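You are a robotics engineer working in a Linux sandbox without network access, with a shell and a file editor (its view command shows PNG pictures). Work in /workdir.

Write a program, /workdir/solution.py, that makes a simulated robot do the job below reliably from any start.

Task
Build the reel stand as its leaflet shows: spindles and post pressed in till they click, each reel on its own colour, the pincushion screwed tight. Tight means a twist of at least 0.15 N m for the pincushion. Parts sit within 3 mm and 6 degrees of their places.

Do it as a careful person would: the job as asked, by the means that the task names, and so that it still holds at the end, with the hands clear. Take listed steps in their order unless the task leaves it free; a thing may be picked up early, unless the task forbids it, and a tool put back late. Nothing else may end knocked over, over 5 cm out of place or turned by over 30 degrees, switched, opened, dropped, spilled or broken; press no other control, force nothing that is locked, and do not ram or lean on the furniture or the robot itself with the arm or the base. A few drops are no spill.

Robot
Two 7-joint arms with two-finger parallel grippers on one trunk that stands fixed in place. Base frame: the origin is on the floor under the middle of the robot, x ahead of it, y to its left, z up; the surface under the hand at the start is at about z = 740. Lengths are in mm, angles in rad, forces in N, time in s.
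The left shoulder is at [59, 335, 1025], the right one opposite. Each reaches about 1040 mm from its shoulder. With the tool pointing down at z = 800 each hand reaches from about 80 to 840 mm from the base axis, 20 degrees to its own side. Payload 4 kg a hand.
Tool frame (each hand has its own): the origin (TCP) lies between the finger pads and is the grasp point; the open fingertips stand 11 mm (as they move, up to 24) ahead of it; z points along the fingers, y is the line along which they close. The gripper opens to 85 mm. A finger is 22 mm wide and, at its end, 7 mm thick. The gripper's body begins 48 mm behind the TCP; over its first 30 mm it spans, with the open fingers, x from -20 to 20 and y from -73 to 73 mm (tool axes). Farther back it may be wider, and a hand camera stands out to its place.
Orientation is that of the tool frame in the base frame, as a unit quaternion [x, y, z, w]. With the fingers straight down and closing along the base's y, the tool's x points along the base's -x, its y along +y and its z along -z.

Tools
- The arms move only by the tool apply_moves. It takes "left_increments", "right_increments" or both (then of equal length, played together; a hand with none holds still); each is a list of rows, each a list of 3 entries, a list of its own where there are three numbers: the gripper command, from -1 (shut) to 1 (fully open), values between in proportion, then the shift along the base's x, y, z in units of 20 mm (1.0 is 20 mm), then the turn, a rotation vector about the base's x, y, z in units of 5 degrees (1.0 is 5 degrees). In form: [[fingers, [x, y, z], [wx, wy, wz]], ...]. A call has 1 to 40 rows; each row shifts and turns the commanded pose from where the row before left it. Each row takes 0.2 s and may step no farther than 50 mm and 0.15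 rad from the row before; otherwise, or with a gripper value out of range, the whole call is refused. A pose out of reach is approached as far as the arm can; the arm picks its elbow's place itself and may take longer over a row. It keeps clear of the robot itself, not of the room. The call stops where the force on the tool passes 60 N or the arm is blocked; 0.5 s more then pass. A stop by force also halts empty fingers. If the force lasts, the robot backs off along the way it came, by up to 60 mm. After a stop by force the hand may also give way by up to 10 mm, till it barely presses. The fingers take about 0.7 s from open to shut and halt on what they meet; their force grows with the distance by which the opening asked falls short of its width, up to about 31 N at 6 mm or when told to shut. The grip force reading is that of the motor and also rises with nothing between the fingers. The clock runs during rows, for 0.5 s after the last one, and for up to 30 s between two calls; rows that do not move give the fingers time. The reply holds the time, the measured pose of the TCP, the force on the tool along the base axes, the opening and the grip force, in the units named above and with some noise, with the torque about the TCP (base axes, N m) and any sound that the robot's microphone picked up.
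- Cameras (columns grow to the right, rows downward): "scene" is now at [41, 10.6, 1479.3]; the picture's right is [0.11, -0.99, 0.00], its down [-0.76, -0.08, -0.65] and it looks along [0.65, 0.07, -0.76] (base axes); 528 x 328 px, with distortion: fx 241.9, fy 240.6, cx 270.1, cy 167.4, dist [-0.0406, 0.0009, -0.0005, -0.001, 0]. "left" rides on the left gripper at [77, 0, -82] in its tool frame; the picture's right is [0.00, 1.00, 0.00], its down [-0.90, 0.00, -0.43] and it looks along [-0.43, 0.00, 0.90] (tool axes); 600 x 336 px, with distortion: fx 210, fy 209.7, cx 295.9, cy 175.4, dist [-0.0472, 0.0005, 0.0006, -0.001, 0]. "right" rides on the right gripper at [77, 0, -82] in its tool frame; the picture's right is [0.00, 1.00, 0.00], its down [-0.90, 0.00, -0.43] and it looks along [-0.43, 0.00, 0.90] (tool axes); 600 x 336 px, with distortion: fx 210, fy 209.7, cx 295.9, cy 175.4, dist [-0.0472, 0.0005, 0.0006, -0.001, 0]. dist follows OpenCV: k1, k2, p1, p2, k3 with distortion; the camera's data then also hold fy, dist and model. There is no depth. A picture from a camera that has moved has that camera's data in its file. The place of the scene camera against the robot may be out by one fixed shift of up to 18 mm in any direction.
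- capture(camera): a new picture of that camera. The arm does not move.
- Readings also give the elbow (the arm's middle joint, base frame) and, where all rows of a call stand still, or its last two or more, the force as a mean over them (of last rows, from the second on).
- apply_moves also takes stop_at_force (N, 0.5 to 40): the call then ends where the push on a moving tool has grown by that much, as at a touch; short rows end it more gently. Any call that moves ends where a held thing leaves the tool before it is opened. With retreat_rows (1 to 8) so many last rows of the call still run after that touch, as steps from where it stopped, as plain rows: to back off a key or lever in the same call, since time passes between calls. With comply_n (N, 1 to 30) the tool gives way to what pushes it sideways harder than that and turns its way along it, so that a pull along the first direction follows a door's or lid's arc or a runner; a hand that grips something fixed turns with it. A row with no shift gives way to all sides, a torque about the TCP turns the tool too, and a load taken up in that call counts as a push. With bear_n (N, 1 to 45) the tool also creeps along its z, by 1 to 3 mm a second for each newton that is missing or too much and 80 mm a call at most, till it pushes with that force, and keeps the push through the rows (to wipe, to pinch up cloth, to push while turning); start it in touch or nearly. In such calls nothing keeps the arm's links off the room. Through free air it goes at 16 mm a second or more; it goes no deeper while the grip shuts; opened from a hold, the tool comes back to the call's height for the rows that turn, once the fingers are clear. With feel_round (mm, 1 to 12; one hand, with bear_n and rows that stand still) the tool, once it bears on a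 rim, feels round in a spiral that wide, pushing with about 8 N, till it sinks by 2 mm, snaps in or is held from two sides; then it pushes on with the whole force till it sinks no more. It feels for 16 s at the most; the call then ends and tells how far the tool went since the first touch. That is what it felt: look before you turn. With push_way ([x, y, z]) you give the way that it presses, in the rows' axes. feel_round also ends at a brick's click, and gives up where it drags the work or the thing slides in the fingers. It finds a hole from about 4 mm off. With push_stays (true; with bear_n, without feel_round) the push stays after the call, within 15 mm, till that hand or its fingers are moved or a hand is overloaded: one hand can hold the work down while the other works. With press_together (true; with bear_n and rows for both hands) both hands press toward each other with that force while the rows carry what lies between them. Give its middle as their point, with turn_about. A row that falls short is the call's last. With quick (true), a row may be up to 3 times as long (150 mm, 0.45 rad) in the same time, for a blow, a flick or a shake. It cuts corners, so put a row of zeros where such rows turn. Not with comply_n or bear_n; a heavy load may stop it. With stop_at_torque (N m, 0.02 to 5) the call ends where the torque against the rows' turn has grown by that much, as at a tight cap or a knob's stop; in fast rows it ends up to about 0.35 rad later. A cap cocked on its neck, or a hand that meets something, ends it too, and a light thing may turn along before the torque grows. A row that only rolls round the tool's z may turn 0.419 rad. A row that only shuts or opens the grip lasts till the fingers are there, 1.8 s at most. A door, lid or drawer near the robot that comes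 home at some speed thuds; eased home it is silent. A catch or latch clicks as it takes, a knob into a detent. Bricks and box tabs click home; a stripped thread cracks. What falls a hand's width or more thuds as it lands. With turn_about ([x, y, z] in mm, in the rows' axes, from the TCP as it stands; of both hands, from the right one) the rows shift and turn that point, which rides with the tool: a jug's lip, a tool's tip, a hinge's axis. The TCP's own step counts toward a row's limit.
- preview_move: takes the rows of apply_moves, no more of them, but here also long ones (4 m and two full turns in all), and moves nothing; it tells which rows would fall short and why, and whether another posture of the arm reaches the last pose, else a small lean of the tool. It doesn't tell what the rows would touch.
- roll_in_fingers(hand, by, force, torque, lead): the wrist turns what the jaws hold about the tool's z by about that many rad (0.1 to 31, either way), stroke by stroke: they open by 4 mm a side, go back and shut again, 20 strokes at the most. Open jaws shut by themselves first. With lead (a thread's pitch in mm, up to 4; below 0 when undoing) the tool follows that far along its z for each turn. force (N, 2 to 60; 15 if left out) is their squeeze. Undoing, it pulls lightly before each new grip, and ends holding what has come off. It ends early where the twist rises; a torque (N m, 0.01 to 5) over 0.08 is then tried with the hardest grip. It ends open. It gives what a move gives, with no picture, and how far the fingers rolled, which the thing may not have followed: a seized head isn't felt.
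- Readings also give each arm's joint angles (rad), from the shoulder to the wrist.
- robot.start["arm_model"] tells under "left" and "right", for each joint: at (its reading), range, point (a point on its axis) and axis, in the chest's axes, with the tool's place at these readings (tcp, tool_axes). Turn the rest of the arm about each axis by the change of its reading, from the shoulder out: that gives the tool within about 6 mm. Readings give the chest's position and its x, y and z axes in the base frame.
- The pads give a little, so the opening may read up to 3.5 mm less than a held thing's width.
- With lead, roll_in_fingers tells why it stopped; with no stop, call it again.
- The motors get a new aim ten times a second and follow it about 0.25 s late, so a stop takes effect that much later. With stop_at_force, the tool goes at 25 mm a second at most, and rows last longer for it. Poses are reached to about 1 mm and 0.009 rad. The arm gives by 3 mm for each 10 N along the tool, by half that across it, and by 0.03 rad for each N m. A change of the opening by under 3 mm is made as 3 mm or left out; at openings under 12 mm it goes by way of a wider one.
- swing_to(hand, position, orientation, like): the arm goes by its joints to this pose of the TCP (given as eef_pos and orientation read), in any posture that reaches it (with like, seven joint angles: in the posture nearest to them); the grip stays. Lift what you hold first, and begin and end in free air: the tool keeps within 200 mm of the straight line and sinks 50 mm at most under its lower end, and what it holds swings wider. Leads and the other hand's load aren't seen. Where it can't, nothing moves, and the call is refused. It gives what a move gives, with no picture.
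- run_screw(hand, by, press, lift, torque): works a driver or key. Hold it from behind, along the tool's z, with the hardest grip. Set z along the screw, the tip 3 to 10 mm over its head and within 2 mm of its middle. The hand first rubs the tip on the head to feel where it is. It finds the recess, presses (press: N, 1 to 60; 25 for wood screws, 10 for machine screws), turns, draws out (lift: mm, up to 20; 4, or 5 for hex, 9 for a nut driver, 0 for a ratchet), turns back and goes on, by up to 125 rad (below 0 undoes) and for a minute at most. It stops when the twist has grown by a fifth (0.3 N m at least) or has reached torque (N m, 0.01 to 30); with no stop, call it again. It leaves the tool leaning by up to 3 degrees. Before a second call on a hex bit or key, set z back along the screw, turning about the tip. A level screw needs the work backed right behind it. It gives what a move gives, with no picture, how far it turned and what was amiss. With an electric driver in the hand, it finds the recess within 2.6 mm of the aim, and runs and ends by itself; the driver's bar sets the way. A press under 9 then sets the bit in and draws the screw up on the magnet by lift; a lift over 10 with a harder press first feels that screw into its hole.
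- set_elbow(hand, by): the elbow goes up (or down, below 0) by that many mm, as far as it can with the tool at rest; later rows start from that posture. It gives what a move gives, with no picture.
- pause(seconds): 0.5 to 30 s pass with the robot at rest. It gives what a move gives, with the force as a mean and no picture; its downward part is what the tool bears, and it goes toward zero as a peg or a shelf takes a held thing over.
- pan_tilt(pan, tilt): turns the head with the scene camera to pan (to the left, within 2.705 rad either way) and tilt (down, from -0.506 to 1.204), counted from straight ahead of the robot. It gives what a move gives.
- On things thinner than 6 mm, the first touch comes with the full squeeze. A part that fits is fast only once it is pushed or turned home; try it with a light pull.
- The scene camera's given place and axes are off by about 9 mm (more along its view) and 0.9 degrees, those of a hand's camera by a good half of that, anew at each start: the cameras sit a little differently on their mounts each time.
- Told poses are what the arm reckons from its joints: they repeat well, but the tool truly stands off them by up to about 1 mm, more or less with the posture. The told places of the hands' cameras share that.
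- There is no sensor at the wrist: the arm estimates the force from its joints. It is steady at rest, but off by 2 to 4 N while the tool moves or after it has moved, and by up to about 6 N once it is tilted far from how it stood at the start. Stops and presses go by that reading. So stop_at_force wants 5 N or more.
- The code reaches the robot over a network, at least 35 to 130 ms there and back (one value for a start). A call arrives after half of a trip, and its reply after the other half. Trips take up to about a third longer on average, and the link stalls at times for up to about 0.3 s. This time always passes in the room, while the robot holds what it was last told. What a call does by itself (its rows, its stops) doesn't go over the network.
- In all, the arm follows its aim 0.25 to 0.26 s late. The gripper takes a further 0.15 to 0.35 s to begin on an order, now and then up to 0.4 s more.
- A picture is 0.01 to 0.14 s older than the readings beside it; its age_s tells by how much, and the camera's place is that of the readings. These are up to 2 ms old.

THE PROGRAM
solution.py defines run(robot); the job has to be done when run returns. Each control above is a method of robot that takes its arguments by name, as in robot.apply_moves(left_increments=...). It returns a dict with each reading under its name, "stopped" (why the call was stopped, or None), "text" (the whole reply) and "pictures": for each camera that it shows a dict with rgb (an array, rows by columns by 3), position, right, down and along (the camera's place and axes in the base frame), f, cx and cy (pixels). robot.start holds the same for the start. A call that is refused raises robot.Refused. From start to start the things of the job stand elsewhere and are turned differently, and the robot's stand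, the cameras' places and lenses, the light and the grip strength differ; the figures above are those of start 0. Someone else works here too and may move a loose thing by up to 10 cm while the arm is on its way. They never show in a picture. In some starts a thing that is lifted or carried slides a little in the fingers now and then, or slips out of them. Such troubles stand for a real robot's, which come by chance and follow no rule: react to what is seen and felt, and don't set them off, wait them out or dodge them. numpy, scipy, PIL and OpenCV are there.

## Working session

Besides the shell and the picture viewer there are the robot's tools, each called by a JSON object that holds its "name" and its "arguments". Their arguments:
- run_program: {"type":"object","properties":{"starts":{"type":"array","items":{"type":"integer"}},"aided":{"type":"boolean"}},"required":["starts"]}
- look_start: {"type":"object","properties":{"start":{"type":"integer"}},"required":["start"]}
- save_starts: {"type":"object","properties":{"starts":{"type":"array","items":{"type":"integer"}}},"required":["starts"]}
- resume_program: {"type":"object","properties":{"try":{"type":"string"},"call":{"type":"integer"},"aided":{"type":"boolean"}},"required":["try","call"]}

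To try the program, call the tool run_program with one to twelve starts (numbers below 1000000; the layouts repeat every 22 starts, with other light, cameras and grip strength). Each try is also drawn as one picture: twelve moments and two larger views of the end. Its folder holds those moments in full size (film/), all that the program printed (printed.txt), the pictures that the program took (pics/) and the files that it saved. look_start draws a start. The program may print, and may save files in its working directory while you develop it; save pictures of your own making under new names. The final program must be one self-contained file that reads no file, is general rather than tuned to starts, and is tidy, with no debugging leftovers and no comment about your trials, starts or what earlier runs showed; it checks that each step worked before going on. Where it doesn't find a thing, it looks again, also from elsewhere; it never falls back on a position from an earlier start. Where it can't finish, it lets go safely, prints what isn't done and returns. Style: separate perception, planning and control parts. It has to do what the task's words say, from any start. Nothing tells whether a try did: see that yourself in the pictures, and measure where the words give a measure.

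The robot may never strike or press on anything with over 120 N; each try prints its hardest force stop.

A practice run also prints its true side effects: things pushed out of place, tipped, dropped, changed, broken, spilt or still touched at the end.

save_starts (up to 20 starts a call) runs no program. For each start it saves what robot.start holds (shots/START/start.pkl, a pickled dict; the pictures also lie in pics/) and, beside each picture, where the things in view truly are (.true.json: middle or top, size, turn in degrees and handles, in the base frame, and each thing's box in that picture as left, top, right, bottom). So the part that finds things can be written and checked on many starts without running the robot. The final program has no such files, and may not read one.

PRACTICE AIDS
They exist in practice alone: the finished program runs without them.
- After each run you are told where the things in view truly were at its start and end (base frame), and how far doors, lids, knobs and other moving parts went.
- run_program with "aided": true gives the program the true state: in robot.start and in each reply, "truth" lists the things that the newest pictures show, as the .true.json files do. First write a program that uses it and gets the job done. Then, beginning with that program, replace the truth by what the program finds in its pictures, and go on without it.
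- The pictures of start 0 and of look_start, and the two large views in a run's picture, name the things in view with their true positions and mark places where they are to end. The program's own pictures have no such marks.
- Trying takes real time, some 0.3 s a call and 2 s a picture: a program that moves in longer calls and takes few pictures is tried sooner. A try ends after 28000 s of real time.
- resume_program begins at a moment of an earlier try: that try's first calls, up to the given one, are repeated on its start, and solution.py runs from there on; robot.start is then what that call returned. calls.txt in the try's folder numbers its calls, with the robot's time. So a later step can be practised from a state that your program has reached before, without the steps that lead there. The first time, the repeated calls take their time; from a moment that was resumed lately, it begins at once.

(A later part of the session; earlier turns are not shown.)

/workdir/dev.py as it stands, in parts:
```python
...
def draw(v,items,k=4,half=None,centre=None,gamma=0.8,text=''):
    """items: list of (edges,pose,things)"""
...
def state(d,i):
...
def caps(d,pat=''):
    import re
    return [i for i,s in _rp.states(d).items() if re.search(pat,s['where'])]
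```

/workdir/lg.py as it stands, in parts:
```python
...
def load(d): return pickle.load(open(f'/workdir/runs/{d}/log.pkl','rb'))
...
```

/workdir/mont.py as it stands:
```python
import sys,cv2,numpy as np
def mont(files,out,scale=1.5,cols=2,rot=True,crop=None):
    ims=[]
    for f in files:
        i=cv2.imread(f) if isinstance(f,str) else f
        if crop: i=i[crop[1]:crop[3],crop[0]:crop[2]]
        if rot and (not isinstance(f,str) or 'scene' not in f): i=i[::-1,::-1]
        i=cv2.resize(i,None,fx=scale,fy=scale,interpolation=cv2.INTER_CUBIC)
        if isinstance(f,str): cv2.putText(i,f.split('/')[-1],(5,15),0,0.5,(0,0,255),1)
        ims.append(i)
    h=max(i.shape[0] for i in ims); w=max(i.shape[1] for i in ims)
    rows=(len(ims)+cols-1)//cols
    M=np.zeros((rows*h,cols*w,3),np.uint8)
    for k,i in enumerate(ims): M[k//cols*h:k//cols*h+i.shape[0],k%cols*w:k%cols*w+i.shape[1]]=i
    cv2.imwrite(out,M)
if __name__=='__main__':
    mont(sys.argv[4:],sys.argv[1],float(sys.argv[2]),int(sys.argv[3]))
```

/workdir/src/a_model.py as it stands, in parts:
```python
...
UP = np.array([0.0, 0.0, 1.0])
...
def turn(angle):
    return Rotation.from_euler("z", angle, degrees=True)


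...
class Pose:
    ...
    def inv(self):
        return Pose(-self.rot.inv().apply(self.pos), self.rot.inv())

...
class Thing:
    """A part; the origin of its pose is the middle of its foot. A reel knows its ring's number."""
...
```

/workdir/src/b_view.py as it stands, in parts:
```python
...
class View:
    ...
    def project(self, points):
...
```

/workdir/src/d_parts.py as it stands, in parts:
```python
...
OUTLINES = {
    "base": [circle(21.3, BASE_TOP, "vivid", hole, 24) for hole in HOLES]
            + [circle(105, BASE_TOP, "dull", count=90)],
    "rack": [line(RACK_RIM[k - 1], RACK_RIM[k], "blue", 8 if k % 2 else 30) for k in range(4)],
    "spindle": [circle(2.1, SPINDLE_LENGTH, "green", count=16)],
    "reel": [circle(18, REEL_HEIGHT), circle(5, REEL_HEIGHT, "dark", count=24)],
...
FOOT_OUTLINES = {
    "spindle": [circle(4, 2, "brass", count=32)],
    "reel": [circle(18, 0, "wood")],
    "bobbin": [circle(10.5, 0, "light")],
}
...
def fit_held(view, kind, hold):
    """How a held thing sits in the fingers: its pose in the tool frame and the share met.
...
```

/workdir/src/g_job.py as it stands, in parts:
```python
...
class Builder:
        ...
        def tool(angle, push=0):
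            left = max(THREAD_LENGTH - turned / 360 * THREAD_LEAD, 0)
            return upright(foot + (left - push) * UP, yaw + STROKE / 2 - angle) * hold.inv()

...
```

```bash
cd /workdir && python lg.py 020_start4 640 720 | cut -c1-140 | grep -v capture | tail -40
```

```text
659 t888 r 4 [0.7] p722.1,-91.6,910.5 y-0 F-1.4,3.5,4.3 w43.6   tighten
661 t890 r 4 [0.7] p722.4,-88.3,910.6 y-20 F-0.7,3.2,2.9 w43.6   tighten
663 t891 r 1  p721.2,-87.4,909.6 y-20 F-2.3,-1.4,1.4 w54.5   tighten>set_opening
664 t894 r 12  p725.9,-101.0,910.7 y60 F1.0,-0.6,-2.1 w54.5   tighten
665 t896 r 1  p727.4,-102.2,911.6 y59 F2.9,-1.6,-1.5 w44.0   tighten>grip>set_opening
666 t897 r 4 [0.7] p724.9,-99.4,911.6 y40 F-0.9,-2.6,4.2 w44.0   tighten
668 t898 r 4 [0.7] p722.6,-96.1,911.7 y20 F-4.5,-1.7,3.7 w44.0   tighten
670 t900 r 4 [0.7] p721.7,-92.1,911.6 y0 F-4.1,0.8,4.0 w44.0   tighten
672 t902 r 4 [0.7] p722.2,-88.4,911.7 y-20 F-1.7,3.2,3.8 w44.0   tighten
674 t903 r 1  p721.0,-87.4,910.1 y-19 F-1.6,-0.8,0.5 w53.6   tighten>set_opening
675 t906 r 12  p726.8,-101.0,910.8 y60 F-0.5,-1.0,-0.3 w53.6   tighten
676 t908 r 1  p728.1,-101.7,912.4 y59 F0.7,-2.0,0.7 w44.4   tighten>grip>set_opening
677 t909 r 4 [0.7] p724.9,-99.2,912.0 y40 F0.1,-1.7,5.8 w44.4   tighten
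679 t910 r 4 [0.7] p723.2,-95.8,911.9 y20 F-0.5,0.2,6.6 w44.4   tighten
681 t912 r 4 [0.7] p722.2,-92.0,912.1 y0 F-0.8,2.9,4.0 w44.4   tighten
683 t914 r 4 [0.7] p722.6,-88.2,912.0 y-20 F1.8,4.1,6.4 w44.4   tighten
685 t915 r 1  p720.8,-86.7,910.1 y-19 F-0.1,-1.6,1.4 w54.5   tighten>set_opening
686 t918 r 12  p727.1,-101.4,910.9 y60 F0.4,-1.4,1.1 w54.5   tighten
687 t920 r 1  p727.7,-102.0,910.6 y59 F3.1,-2.0,1.2 w43.6   tighten>grip>set_opening
688 t921 r 4 [0.7] p724.5,-99.5,910.6 y40 F1.4,-2.9,2.0 w43.6   tighten
690 t923 r 4 [0.7] p722.7,-95.9,910.6 y20 F-3.7,-0.7,2.8 w43.6   tighten
692 t924 r 4 [0.7] p721.8,-92.1,910.7 y0 F-1.1,0.4,3.4 w43.6   tighten
694 t926 r 4 [0.7] p722.3,-88.2,910.5 y-20 F-0.3,4.6,3.7 w43.6   tighten
696 t927 r 1  p720.9,-87.1,909.8 y-20 F-0.8,-0.5,0.5 w53.6   tighten>set_opening
697 t930 r 12  p726.6,-101.8,910.5 y60 F0.6,0.3,-0.2 w53.6   tighten
698 t932 r 1  p727.8,-101.6,911.1 y60 F3.0,0.7,0.1 w44.0   tighten>grip>set_opening
699 t933 r 4 [0.7] p724.8,-99.3,911.1 y40 F0.3,-0.1,4.7 w44.0   tighten
701 t935 r 4 [0.7] p723.0,-95.5,910.8 y20 F1.0,2.7,4.1 w44.0   tighten
703 t936 r 4 [0.7] p722.2,-92.1,910.6 y0 F-2.4,1.4,5.0 w44.0   tighten
705 t938 r 4 [0.7] p724.0,-96.1,910.4 y-20 F0.7,-1.3,3.8 w43.6   tighten
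707 t940 r 1  p722.6,-95.7,909.8 y-20 F-0.7,-0.1,-0.3 w54.0   tighten>set_opening
708 t942 r 12  p727.6,-102.2,910.5 y60 F1.9,-3.0,1.1 w54.5   tighten
709 t944 r 1  p729.3,-103.2,913.3 y60 F3.4,-2.3,3.0 w44.0   tighten>grip>set_opening
710 t946 r 4 [0.7] p721.2,-95.0,912.2 y47 F-0.5,-1.1,-1.3 w44.0 STOP  tighten
712 apply_moves REFUSED row 1 steps farther than a row can; nothing moved tighten
713 t947 r 2  p721.5,-97.1,912.5 y47 F-1.1,0.2,-8.9 w44.0   withdraw>let_go>is_held_down
714 t948 r 1  p722.4,-97.3,912.5 y47 F-3.1,-2.7,-5.1 w44.0   withdraw>let_go>is_held_down
715 t950 r 1  p722.5,-97.3,912.9 y47 F-1.0,-0.6,-1.5 w53.6   withdraw>let_go>set_opening
716 t950 r 2  p721.0,-95.8,962.4 y47 F-1.3,-2.3,-0.4 w53.6   withdraw>park>travel>rise>move
717 t953 r 10  p540.6,-440.7,989.8 y-0 F-0.4,0.4,1.5 w53.6   withdraw>park>travel>move
```

View /workdir/runs/020_start4/film.png

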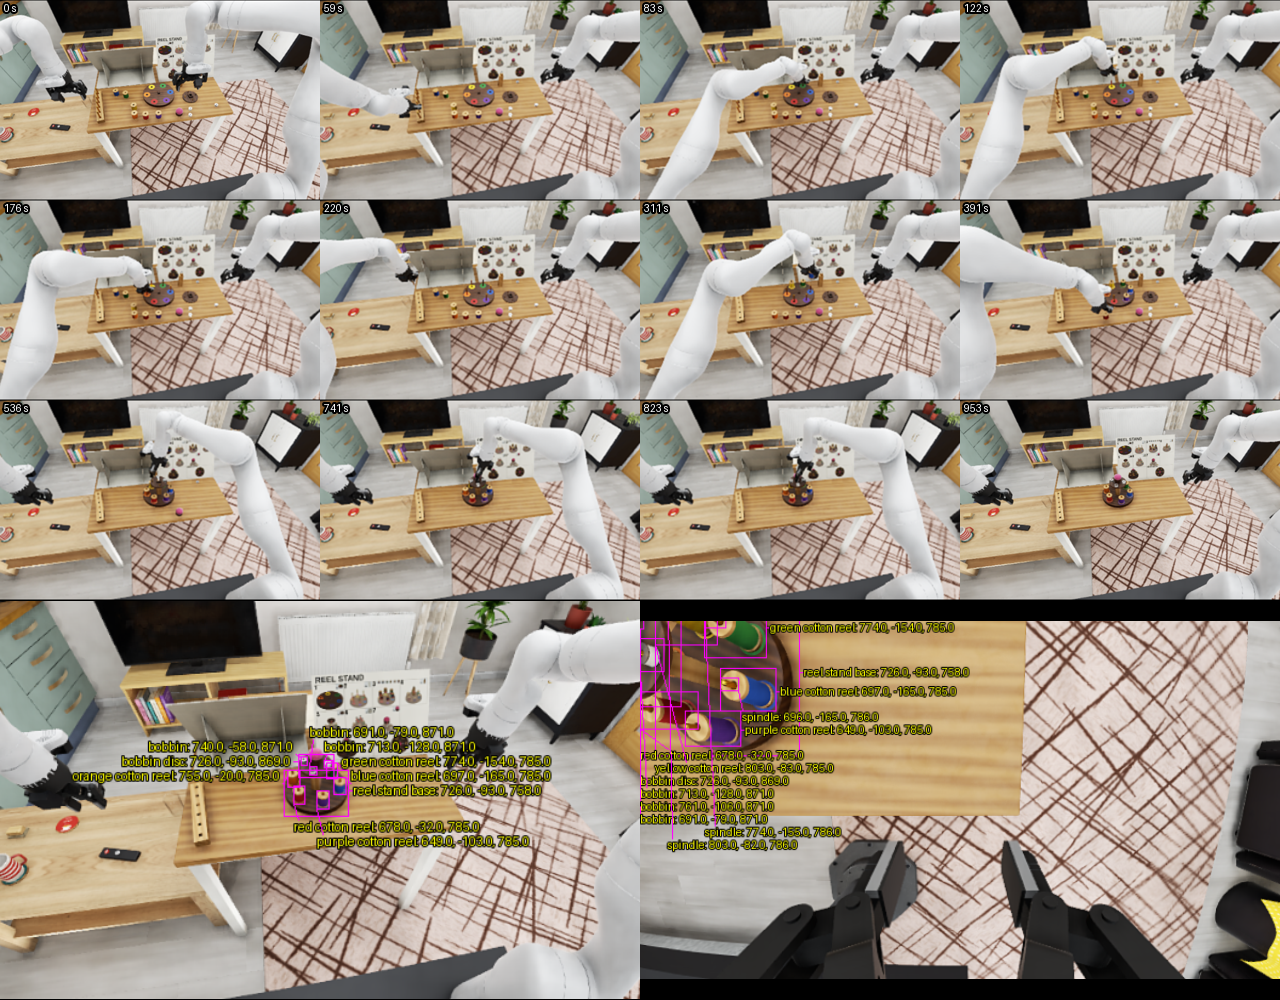

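```bash
cd /workdir && cat > tt.py <<'E'
import lg,sys,numpy as np
from scipy.spatial.transform import Rotation
L=lg.load(sys.argv[1]); out=[]
def T(r,n):
    for t in r.get('truth') or []:
        if n in t['name']: return t
for i,(n,kw,r,w) in enumerate(L):
    if 'tighten' not in w: continue
    if n=='capture':
        b,c=T(r,'base'),T(r,'cushion')
        if not out: print(b,c,[t['name'] for t in r['truth']])
        s='right' if 'right_increments' in L[i-1][1] else 'left'
        p=L[i-1][2]
        g=lambda t:[v for k,v in t.items() if 'turn' in k][0]
        out.append(f"{i}:b{g(b) if b else '?'},{b['middle'][0]:.0f},{b['middle'][1]:.0f} "+(f"c{g(c)},{c['middle'][2]}" if c else '')+f" T{p[s+'_torque'][2]:.2f}" if b else f"{i}:?")
print(' | '.join(out))
E
python tt.py 020_start4; python tt.py 020_start5
```

```text
{'name': 'reel stand base', 'centre': [729.0, -98.0, 758.0], 'size': [210.0, 210.0, 37.0], 'yaw': -90.0, 'tilt': 0, 'foot_top_z': [740.0, 777.0]} None ['reel stand base', 'red cotton reel', 'orange cotton reel', 'yellow cotton reel', 'green cotton reel', 'blue cotton reel', 'purple cotton reel', 'bobbin disc', 'bobbin', 'bobbin', 'bobbin', 'spindle', 'spindle', 'spindle', 'spindle', 'spindle']
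{'name': 'reel stand base', 'centre': [719.0, 14.0, 758.0], 'size': [210.0, 210.0, 37.0], 'yaw': -83.0, 'tilt': 0, 'foot_top_z': [740.0, 777.0]} None ['reel stand base', 'red cotton reel', 'orange cotton reel', 'yellow cotton reel', 'green cotton reel', 'blue cotton reel', 'purple cotton reel', 'bobbin disc', 'bobbin', 'bobbin', 'bobbin', 'bobbin', 'spindle', 'spindle', 'spindle', 'spindle']Traceback (most recent call last):
  File "/workdir/tt.py", line 15, in <module>
    out.append(f"{i}:b{g(b) if b else '?'},{b['middle'][0]:.0f},{b['middle'][1]:.0f} "+(f"c{g(c)},{c['middle'][2]}" if c else '')+f" T{p[s+'_torque'][2]:.2f}" if b else f"{i}:?")
                       ~^^^
  File "/workdir/tt.py", line 14, in <lambda>
    g=lambda t:[v for k,v in t.items() if 'turn' in k][0]
               ~~~~~~~~~~~~~~~~~~~~~~~~~~~~~~~~~~~~~~~^^^
IndexError: list index out of range
Traceback (most recent call last):
  File "/workdir/tt.py", line 15, in <module>
    out.append(f"{i}:b{g(b) if b else '?'},{b['middle'][0]:.0f},{b['middle'][1]:.0f} "+(f"c{g(c)},{c['middle'][2]}" if c else '')+f" T{p[s+'_torque'][2]:.2f}" if b else f"{i}:?")
                       ~^^^
  File "/workdir/tt.py", line 14, in <lambda>
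    g=lambda t:[v for k,v in t.items() if 'turn' in k][0]
               ~~~~~~~~~~~~~~~~~~~~~~~~~~~~~~~~~~~~~~~^^^
IndexError: list index out of range
```

```bash
cd /workdir && cat > tt.py <<'E'
import lg,sys,numpy as np
L=lg.load(sys.argv[1]); out=[]
def T(r,n):
    for t in r.get('truth') or []:
        if n in t['name']: return t
for i,(n,kw,r,w) in enumerate(L):
    if 'tighten' not in w: continue
    if n=='capture':
        b,c=T(r,'base'),T(r,'cushion')
        s='right' if 'right_increments' in L[i-1][1] else 'left'
        p=L[i-1][2]
        out.append(f"{i}:"+(f"{b['yaw']:.0f}" if b else '?')+(f" c{c['yaw']:.0f},{c['centre'][2]}" if c else '')+f" {p[s+'_torque'][2]:.2f}")
print(' | '.join(out))
E
python tt.py 020_start4; python tt.py 020_start5
```

```text
403:-90 -0.04 | 405:-90 0.04 | 407:-90 -0.06 | 409:-90 0.21 | 414:-90 -0.16 | 416:-90 0.06 | 418:-90 0.11 | 420:-90 0.11 | 425:-90 -0.08 | 427:-90 0.02 | 429:-90 0.09 | 431:-90 0.04 | 436:-90 -0.04 | 438:-90 0.07 | 440:-90 -0.02 | 442:-91 0.00 | 447:-91 -0.07 | 449:-91 -0.03 | 451:-90 0.02 | 453:-89 0.00 | 458:-89 0.06 | 460:-89 0.08 | 462:-89 0.02 | 464:-89 0.03 | 469:-89 0.00 | 471:-89 -0.03 | 473:-89 0.04 | 475:-89 0.05 | 480:-89 0.05 | 482:-89 0.07 | 484:-90 0.09 | 486:-90 0.06 | 491:-90 -0.03 | 493:-90 0.09 | 495:-90 0.05 | 497:-90 0.11 | 502:-92 -0.03 | 504:-92 0.03 | 506:-92 0.03 | 508:-92 0.03 | 513:-92 -0.01 | 515:-92 0.13 | 517:-93 0.11 | 519:-94 -0.02 | 524:-94 -0.09 | 526:-94 0.02 | 528:-94 0.12 | 530:-94 0.07 | 535:-94 0.01 | 537:-94 0.05 | 539:-94 0.13 | 541:-94 0.23 | 546:-94 0.12 | 548:-94 0.02 | 550:-94 -0.02 | 552:-94 0.03 | 557:-94 0.06 | 559:-94 0.11 | 561:-94 0.13 | 563:-94 0.07 | 568:-94 0.05 | 570:-94 0.02 | 572:-94 -0.01 | 574:-94 0.16 | 579:-94 -0.08 | 581:-94 0.03 | 583:-94 0.05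 | 585:-94 0.14 | 590:-94 -0.07 | 592:-94 -0.08 | 594:-94 -0.07 | 596:-94 0.15 | 601:-94 -0.03 | 603:-94 0.06 | 605:-94 -0.01 | 607:-94 0.06 | 612:-94 -0.07 | 614:-94 0.05 | 616:-94 0.10 | 618:-94 0.04 | 623:-94 0.07 | 625:-94 -0.04 | 627:-94 0.02 | 629:-94 0.09 | 634:-94 0.10 | 636:-94 -0.09 | 638:-94 -0.03 | 640:-94 0.12 | 645:-94 -0.01 | 647:-94 -0.01 | 649:-94 0.05 | 651:-94 0.04 | 656:-94 0.00 | 658:-94 -0.06 | 660:-94 -0.01 | 662:-94 0.09 | 667:-94 0.07 | 669:-94 0.06 | 671:-94 -0.05 | 673:-94 0.14 | 678:-94 -0.01 | 680:-94 0.12 | 682:-94 0.01 | 684:-94 0.04 | 689:-94 -0.02 | 691:-94 0.04 | 693:-94 0.09 | 695:-94 0.15 | 700:-94 -0.13 | 702:-94 -0.12 | 704:-94 0.28 | 706:-101 0.48 | 711:-112 -0.08
414:-83 -0.03 | 416:-83 0.00 | 418:-83 0.01 | 420:-83 0.06 | 425:-83 -0.10 | 427:-83 0.02 | 429:-83 -0.06 | 431:-83 0.10 | 436:-83 -0.15 | 438:-83 0.03 | 440:-83 0.00 | 442:-83 0.07 | 447:-83 -0.09 | 449:-82 0.07 | 451:-82 0.15 | 453:-83 0.14 | 458:-83 -0.14 | 460:-83 0.01 | 462:-83 0.04 | 464:-83 0.14 | 469:-83 -0.09 | 471:-85 0.06 | 473:-85 0.00 | 475:-87 0.15 | 480:-87 -0.03 | 482:-87 0.05 | 484:-87 0.02 | 486:-87 -0.01 | 491:-87 -0.06 | 493:-87 -0.12 | 495:-87 0.09 | 497:-87 0.07 | 502:-87 -0.01 | 504:-87 0.06 | 506:-87 0.00 | 508:-87 0.10 | 513:-88 0.02 | 515:-88 -0.02 | 517:-88 0.07 | 519:-88 0.09 | 524:-91 0.01 | 526:-95 0.04 | 536:-95 -0.16 | 538:-95 -0.07 | 540:-94 0.18 | 542:-94 0.16 | 547:-94 -0.02 | 549:-94 0.12 | 551:-94 0.13 | 553:-94 0.18 | 558:-94 -0.12 | 560:-94 0.00 | 562:-94 0.13 | 564:-94 0.06 | 569:-94 -0.05 | 571:-94 0.06 | 573:-94 0.03 | 575:-94 0.24 | 580:-94 0.03 | 582:-94 -0.15 | 584:-94 0.14 | 586:-94 0.04 | 591:-94 0.01 | 593:-94 0.00 | 595:-94 0.12 | 597:-94 0.15 | 602:-94 -0.06 | 604:-94 -0.04 | 606:-94 0.07 | 608:-94 0.19 | 613:-94 -0.16 | 615:-94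 0.02 | 617:-94 0.04 | 619:-94 0.06 | 624:-94 0.02 | 626:-94 -0.05 | 628:-94 0.03 | 630:-94 0.17 | 635:-94 0.01 | 637:-94 0.07 | 639:-94 0.01 | 641:-94 0.19 | 646:-94 -0.03 | 648:-94 0.04 | 650:-94 0.04 | 652:-94 0.18 | 657:-94 -0.11 | 659:-94 0.06 | 661:-94 0.12 | 663:-94 0.15 | 668:-94 0.12 | 670:-94 0.02 | 672:-94 0.22 | 674:-94 0.16 | 679:-94 -0.08 | 681:-94 0.02 | 683:-94 0.01 | 685:-94 0.10 | 690:-94 -0.03 | 692:-94 0.06 | 694:-94 0.09 | 696:-94 0.16 | 701:-94 -0.05 | 703:-94 0.06 | 705:-94 0.05 | 707:-94 0.30 | 712:-94 0.03 | 714:-94 0.42 | 716:-97 0.48 | 718:-98 0.74 | 723:-98 0.60 | 725:-99 0.25 | 727:-107 0.51
```

```bash
cd /workdir && (python replay.py 020_start4 & python replay.py 020_start5; wait) && cat > t16.py <<'E'
from dev import *
import lg
for d in sys.argv[1:]:
    L=lg.load(d)
    for i in caps(d,'aim'):
        s=state(d,i); k=s.held.kind
        h,met=fit_held(s.v,k,s.held.pose)
        a,b=s.v.tool*s.held.pose,s.v.tool*h
        hh=s.held.height/2
        tr=[t for t in L[i][2]['truth'] if np.linalg.norm(np.array(t['centre'])-a(hh*UP))<25 and k in t['name']]
        lv=turn(s.v.tool.yaw).inv()
        sw=np.degrees(lv.apply((b.rot*a.rot.inv()).as_rotvec()))[1]
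        t=min(tr,key=lambda t:np.linalg.norm(np.array(t['centre'])-a(hh*UP))) if tr else None
        print(i,k,'fit',lv.apply(b(hh*UP)-a(hh*UP)).round(1),f'{sw:.1f} m{met:.2f}','true',(lv.apply(t['centre']-a(hh*UP)).round(1),t['tilt']) if t else None)
E
python t16.py 020_start4 020_start5 | sed 's/array//'
```

```text
replayed only 730 734
020_start5 199
replayed only 712 718
020_start4 199
40 spindle fit [-0.  -0.3 -0.1] 0.5 m1.00 true (([ 0.6,  0.2, -0.8]), 0)
61 spindle fit [-0.1 -0.2 -0.1] 0.5 m0.89 true (([ 0.4,  0.5, -0.6]), 0)
81 spindle fit [ 0.  -0.1 -0.1] 0.6 m0.85 true (([0.3, 0.4, 0.6]), 0)
99 spindle fit [-1.  -0.2 -5.1] 0.6 m0.92 true (([-0.6,  0.2, -1.5]), 0)
116 spindle fit [ 1.2 -0.  -8.1] 0.6 m0.81 true (([ -0.3,   0.5, -12.1]), 2)
137 spindle fit [-0.4 -0.2 -0.1] 1.4 m0.89 true None
158 reel fit [ 0.7 -0.1 -0.2] 0.5 m0.77 true (([ 1.1, -0.5, -0.3]), 1)
179 reel fit [ 0.1 -0.1  0.1] 1.0 m0.69 true (([-0.3,  0.2, -0.5]), 0)
197 reel fit [ 0.8 -0.4 -0.3] 0.4 m0.71 true (([ 0.3,  0.1, -0.4]), 0)
216 reel fit [ 0.8  0.1 -0.8] 0.8 m0.75 true (([ 0.9,  0.4, -0.9]), 0)
237 reel fit [-0.3  0.4  0. ] 0.9 m0.85 true (([0.4, 0.3, 0.1]), 0)
257 reel fit [-0.4 -0.1 -0.6] 1.2 m0.71 true (([-0.2,  0.3, -1.2]), 0)
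276 post fit [-0.  -0.1 -0.4] 0.0 m0.96 true None
294 disc fit [-0.1  0.1 -1.1] 0.2 m0.86 true (([ 0.1, -0.8, -0.7]), 0)
312 bobbin fit [-0.4  0.8 -0.5] 1.7 m0.75 true (([-0. , -0.2, -0.9]), 0)
331 bobbin fit [-1.   1.2 -0.2] 1.8 m0.78 true (([ 0.8, -0.1,  0.3]), 0)
350 bobbin fit [-1.9  0.8 -0. ] 1.6 m0.67 true (([-0.7, -0.2,  0.1]), 0)
370 bobbin fit [-0.7  0.4 -0.2] 1.7 m0.76 true (([ 0.2, -0.2, -0.1]), 0)
388 cushion fit [ 0.2  0.3 -0.3] -0.0 m0.92 true None
39 spindle fit [-0.2  0.4 -0. ] 0.3 m0.79 true (([-0.3,  0.6,  0.2]), 0)
61 spindle fit [-0.5  0.2  0.1] 0.1 m0.83 true (([ 0. , -0. ,  0.4]), 0)
86 spindle fit [ 0.3  0.1 -0.1] 0.4 m0.69 true (([-0.4, -0. ,  0.1]), 0)
104 spindle fit [-0.5  0.4 -0. ] 0.4 m0.82 true (([-0.5, -0.3,  0.3]), 0)
123 spindle fit [-0.2  0.4 -0.1] 0.7 m0.81 true None
141 spindle fit [ 0.3  0.3 -0.1] 0.5 m0.79 true None
163 reel fit [ 0.4  0.  -0.3] 0.0 m0.75 true (([ 1.6,  0.2, -0. ]), 0)
183 reel fit [ 0.6  0.3 -0.2] 0.7 m0.75 true (([ 0.5,  0.5, -0.4]), 0)
201 reel fit [ 0.6  0.3 -0.7] 0.9 m0.85 true (([-0.6,  0.1, -0.9]), 0)
222 reel fit [-0.1  0.1 -0.2] -0.0 m0.80 true (([ 0.1, -0.1, -0. ]), 0)
241 reel fit [ 0.2  0.2 -0.1] -0.1 m0.88 true (([ 0. , -0.6,  0.5]), 1)
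260 reel fit [ 0.3  0.3 -0.3] 0.7 m0.91 true (([-0.3, -0.5, -0.2]), 0)
282 post fit [ 0.5 -0.1  0.3] -0.3 m0.92 true None
301 disc fit [-0.9  0.1 -1. ] 0.8 m0.79 true (([-0.2,  0.2, -0.5]), 1)
322 bobbin fit [-1.4  0.7 -0.2] 1.8 m0.70 true (([-0.8, -0. , -0.4]), 1)
340 bobbin fit [-1.   0.2 -0. ] 0.6 m0.35 true (([-0.1,  0.1, -0.6]), 0)
360 bobbin fit [-2.9  1.1 -4.9] 0.6 m0.68 true (([-0.5, -0.3,  0.2]), 0)
379 bobbin fit [-1.3  0.1 -0.4] 2.3 m0.79 true (([ 0.4, -0.4,  0.3]), 0)
399 cushion fit [-0.8  0.3 -0.1] 0.3 m0.85 true NoneEXC row 1 steps farther than a row can; nothing moved
```

```bash
cd /workdir && cat > t14.py <<'E'
from dev import *
ims=[]
for d,i in [('020_start4',331),('020_start4',350),('020_start5',340),('020_start5',360),('020_start4',81),('020_start4',116)]:
    s=state(d,i); k=s.held.kind
    e=OUTLINES[k]+FOOT_OUTLINES.get(k,[])
    h,met=fit_held(s.v,k,s.held.pose)
    a,b=s.v.tool*s.held.pose,s.v.tool*h
    c=s.v.project(a(s.held.height/2*UP))
    for p in (a,b): ims.append(draw(s.v,[(e,p,[Thing(k,p)])],k=5,half=36,centre=c,text=f'{d} {i}'))
mont(ims,'v/a.png',1,4,rot=False)
E
python t14.py
```

```text
(no output)
```

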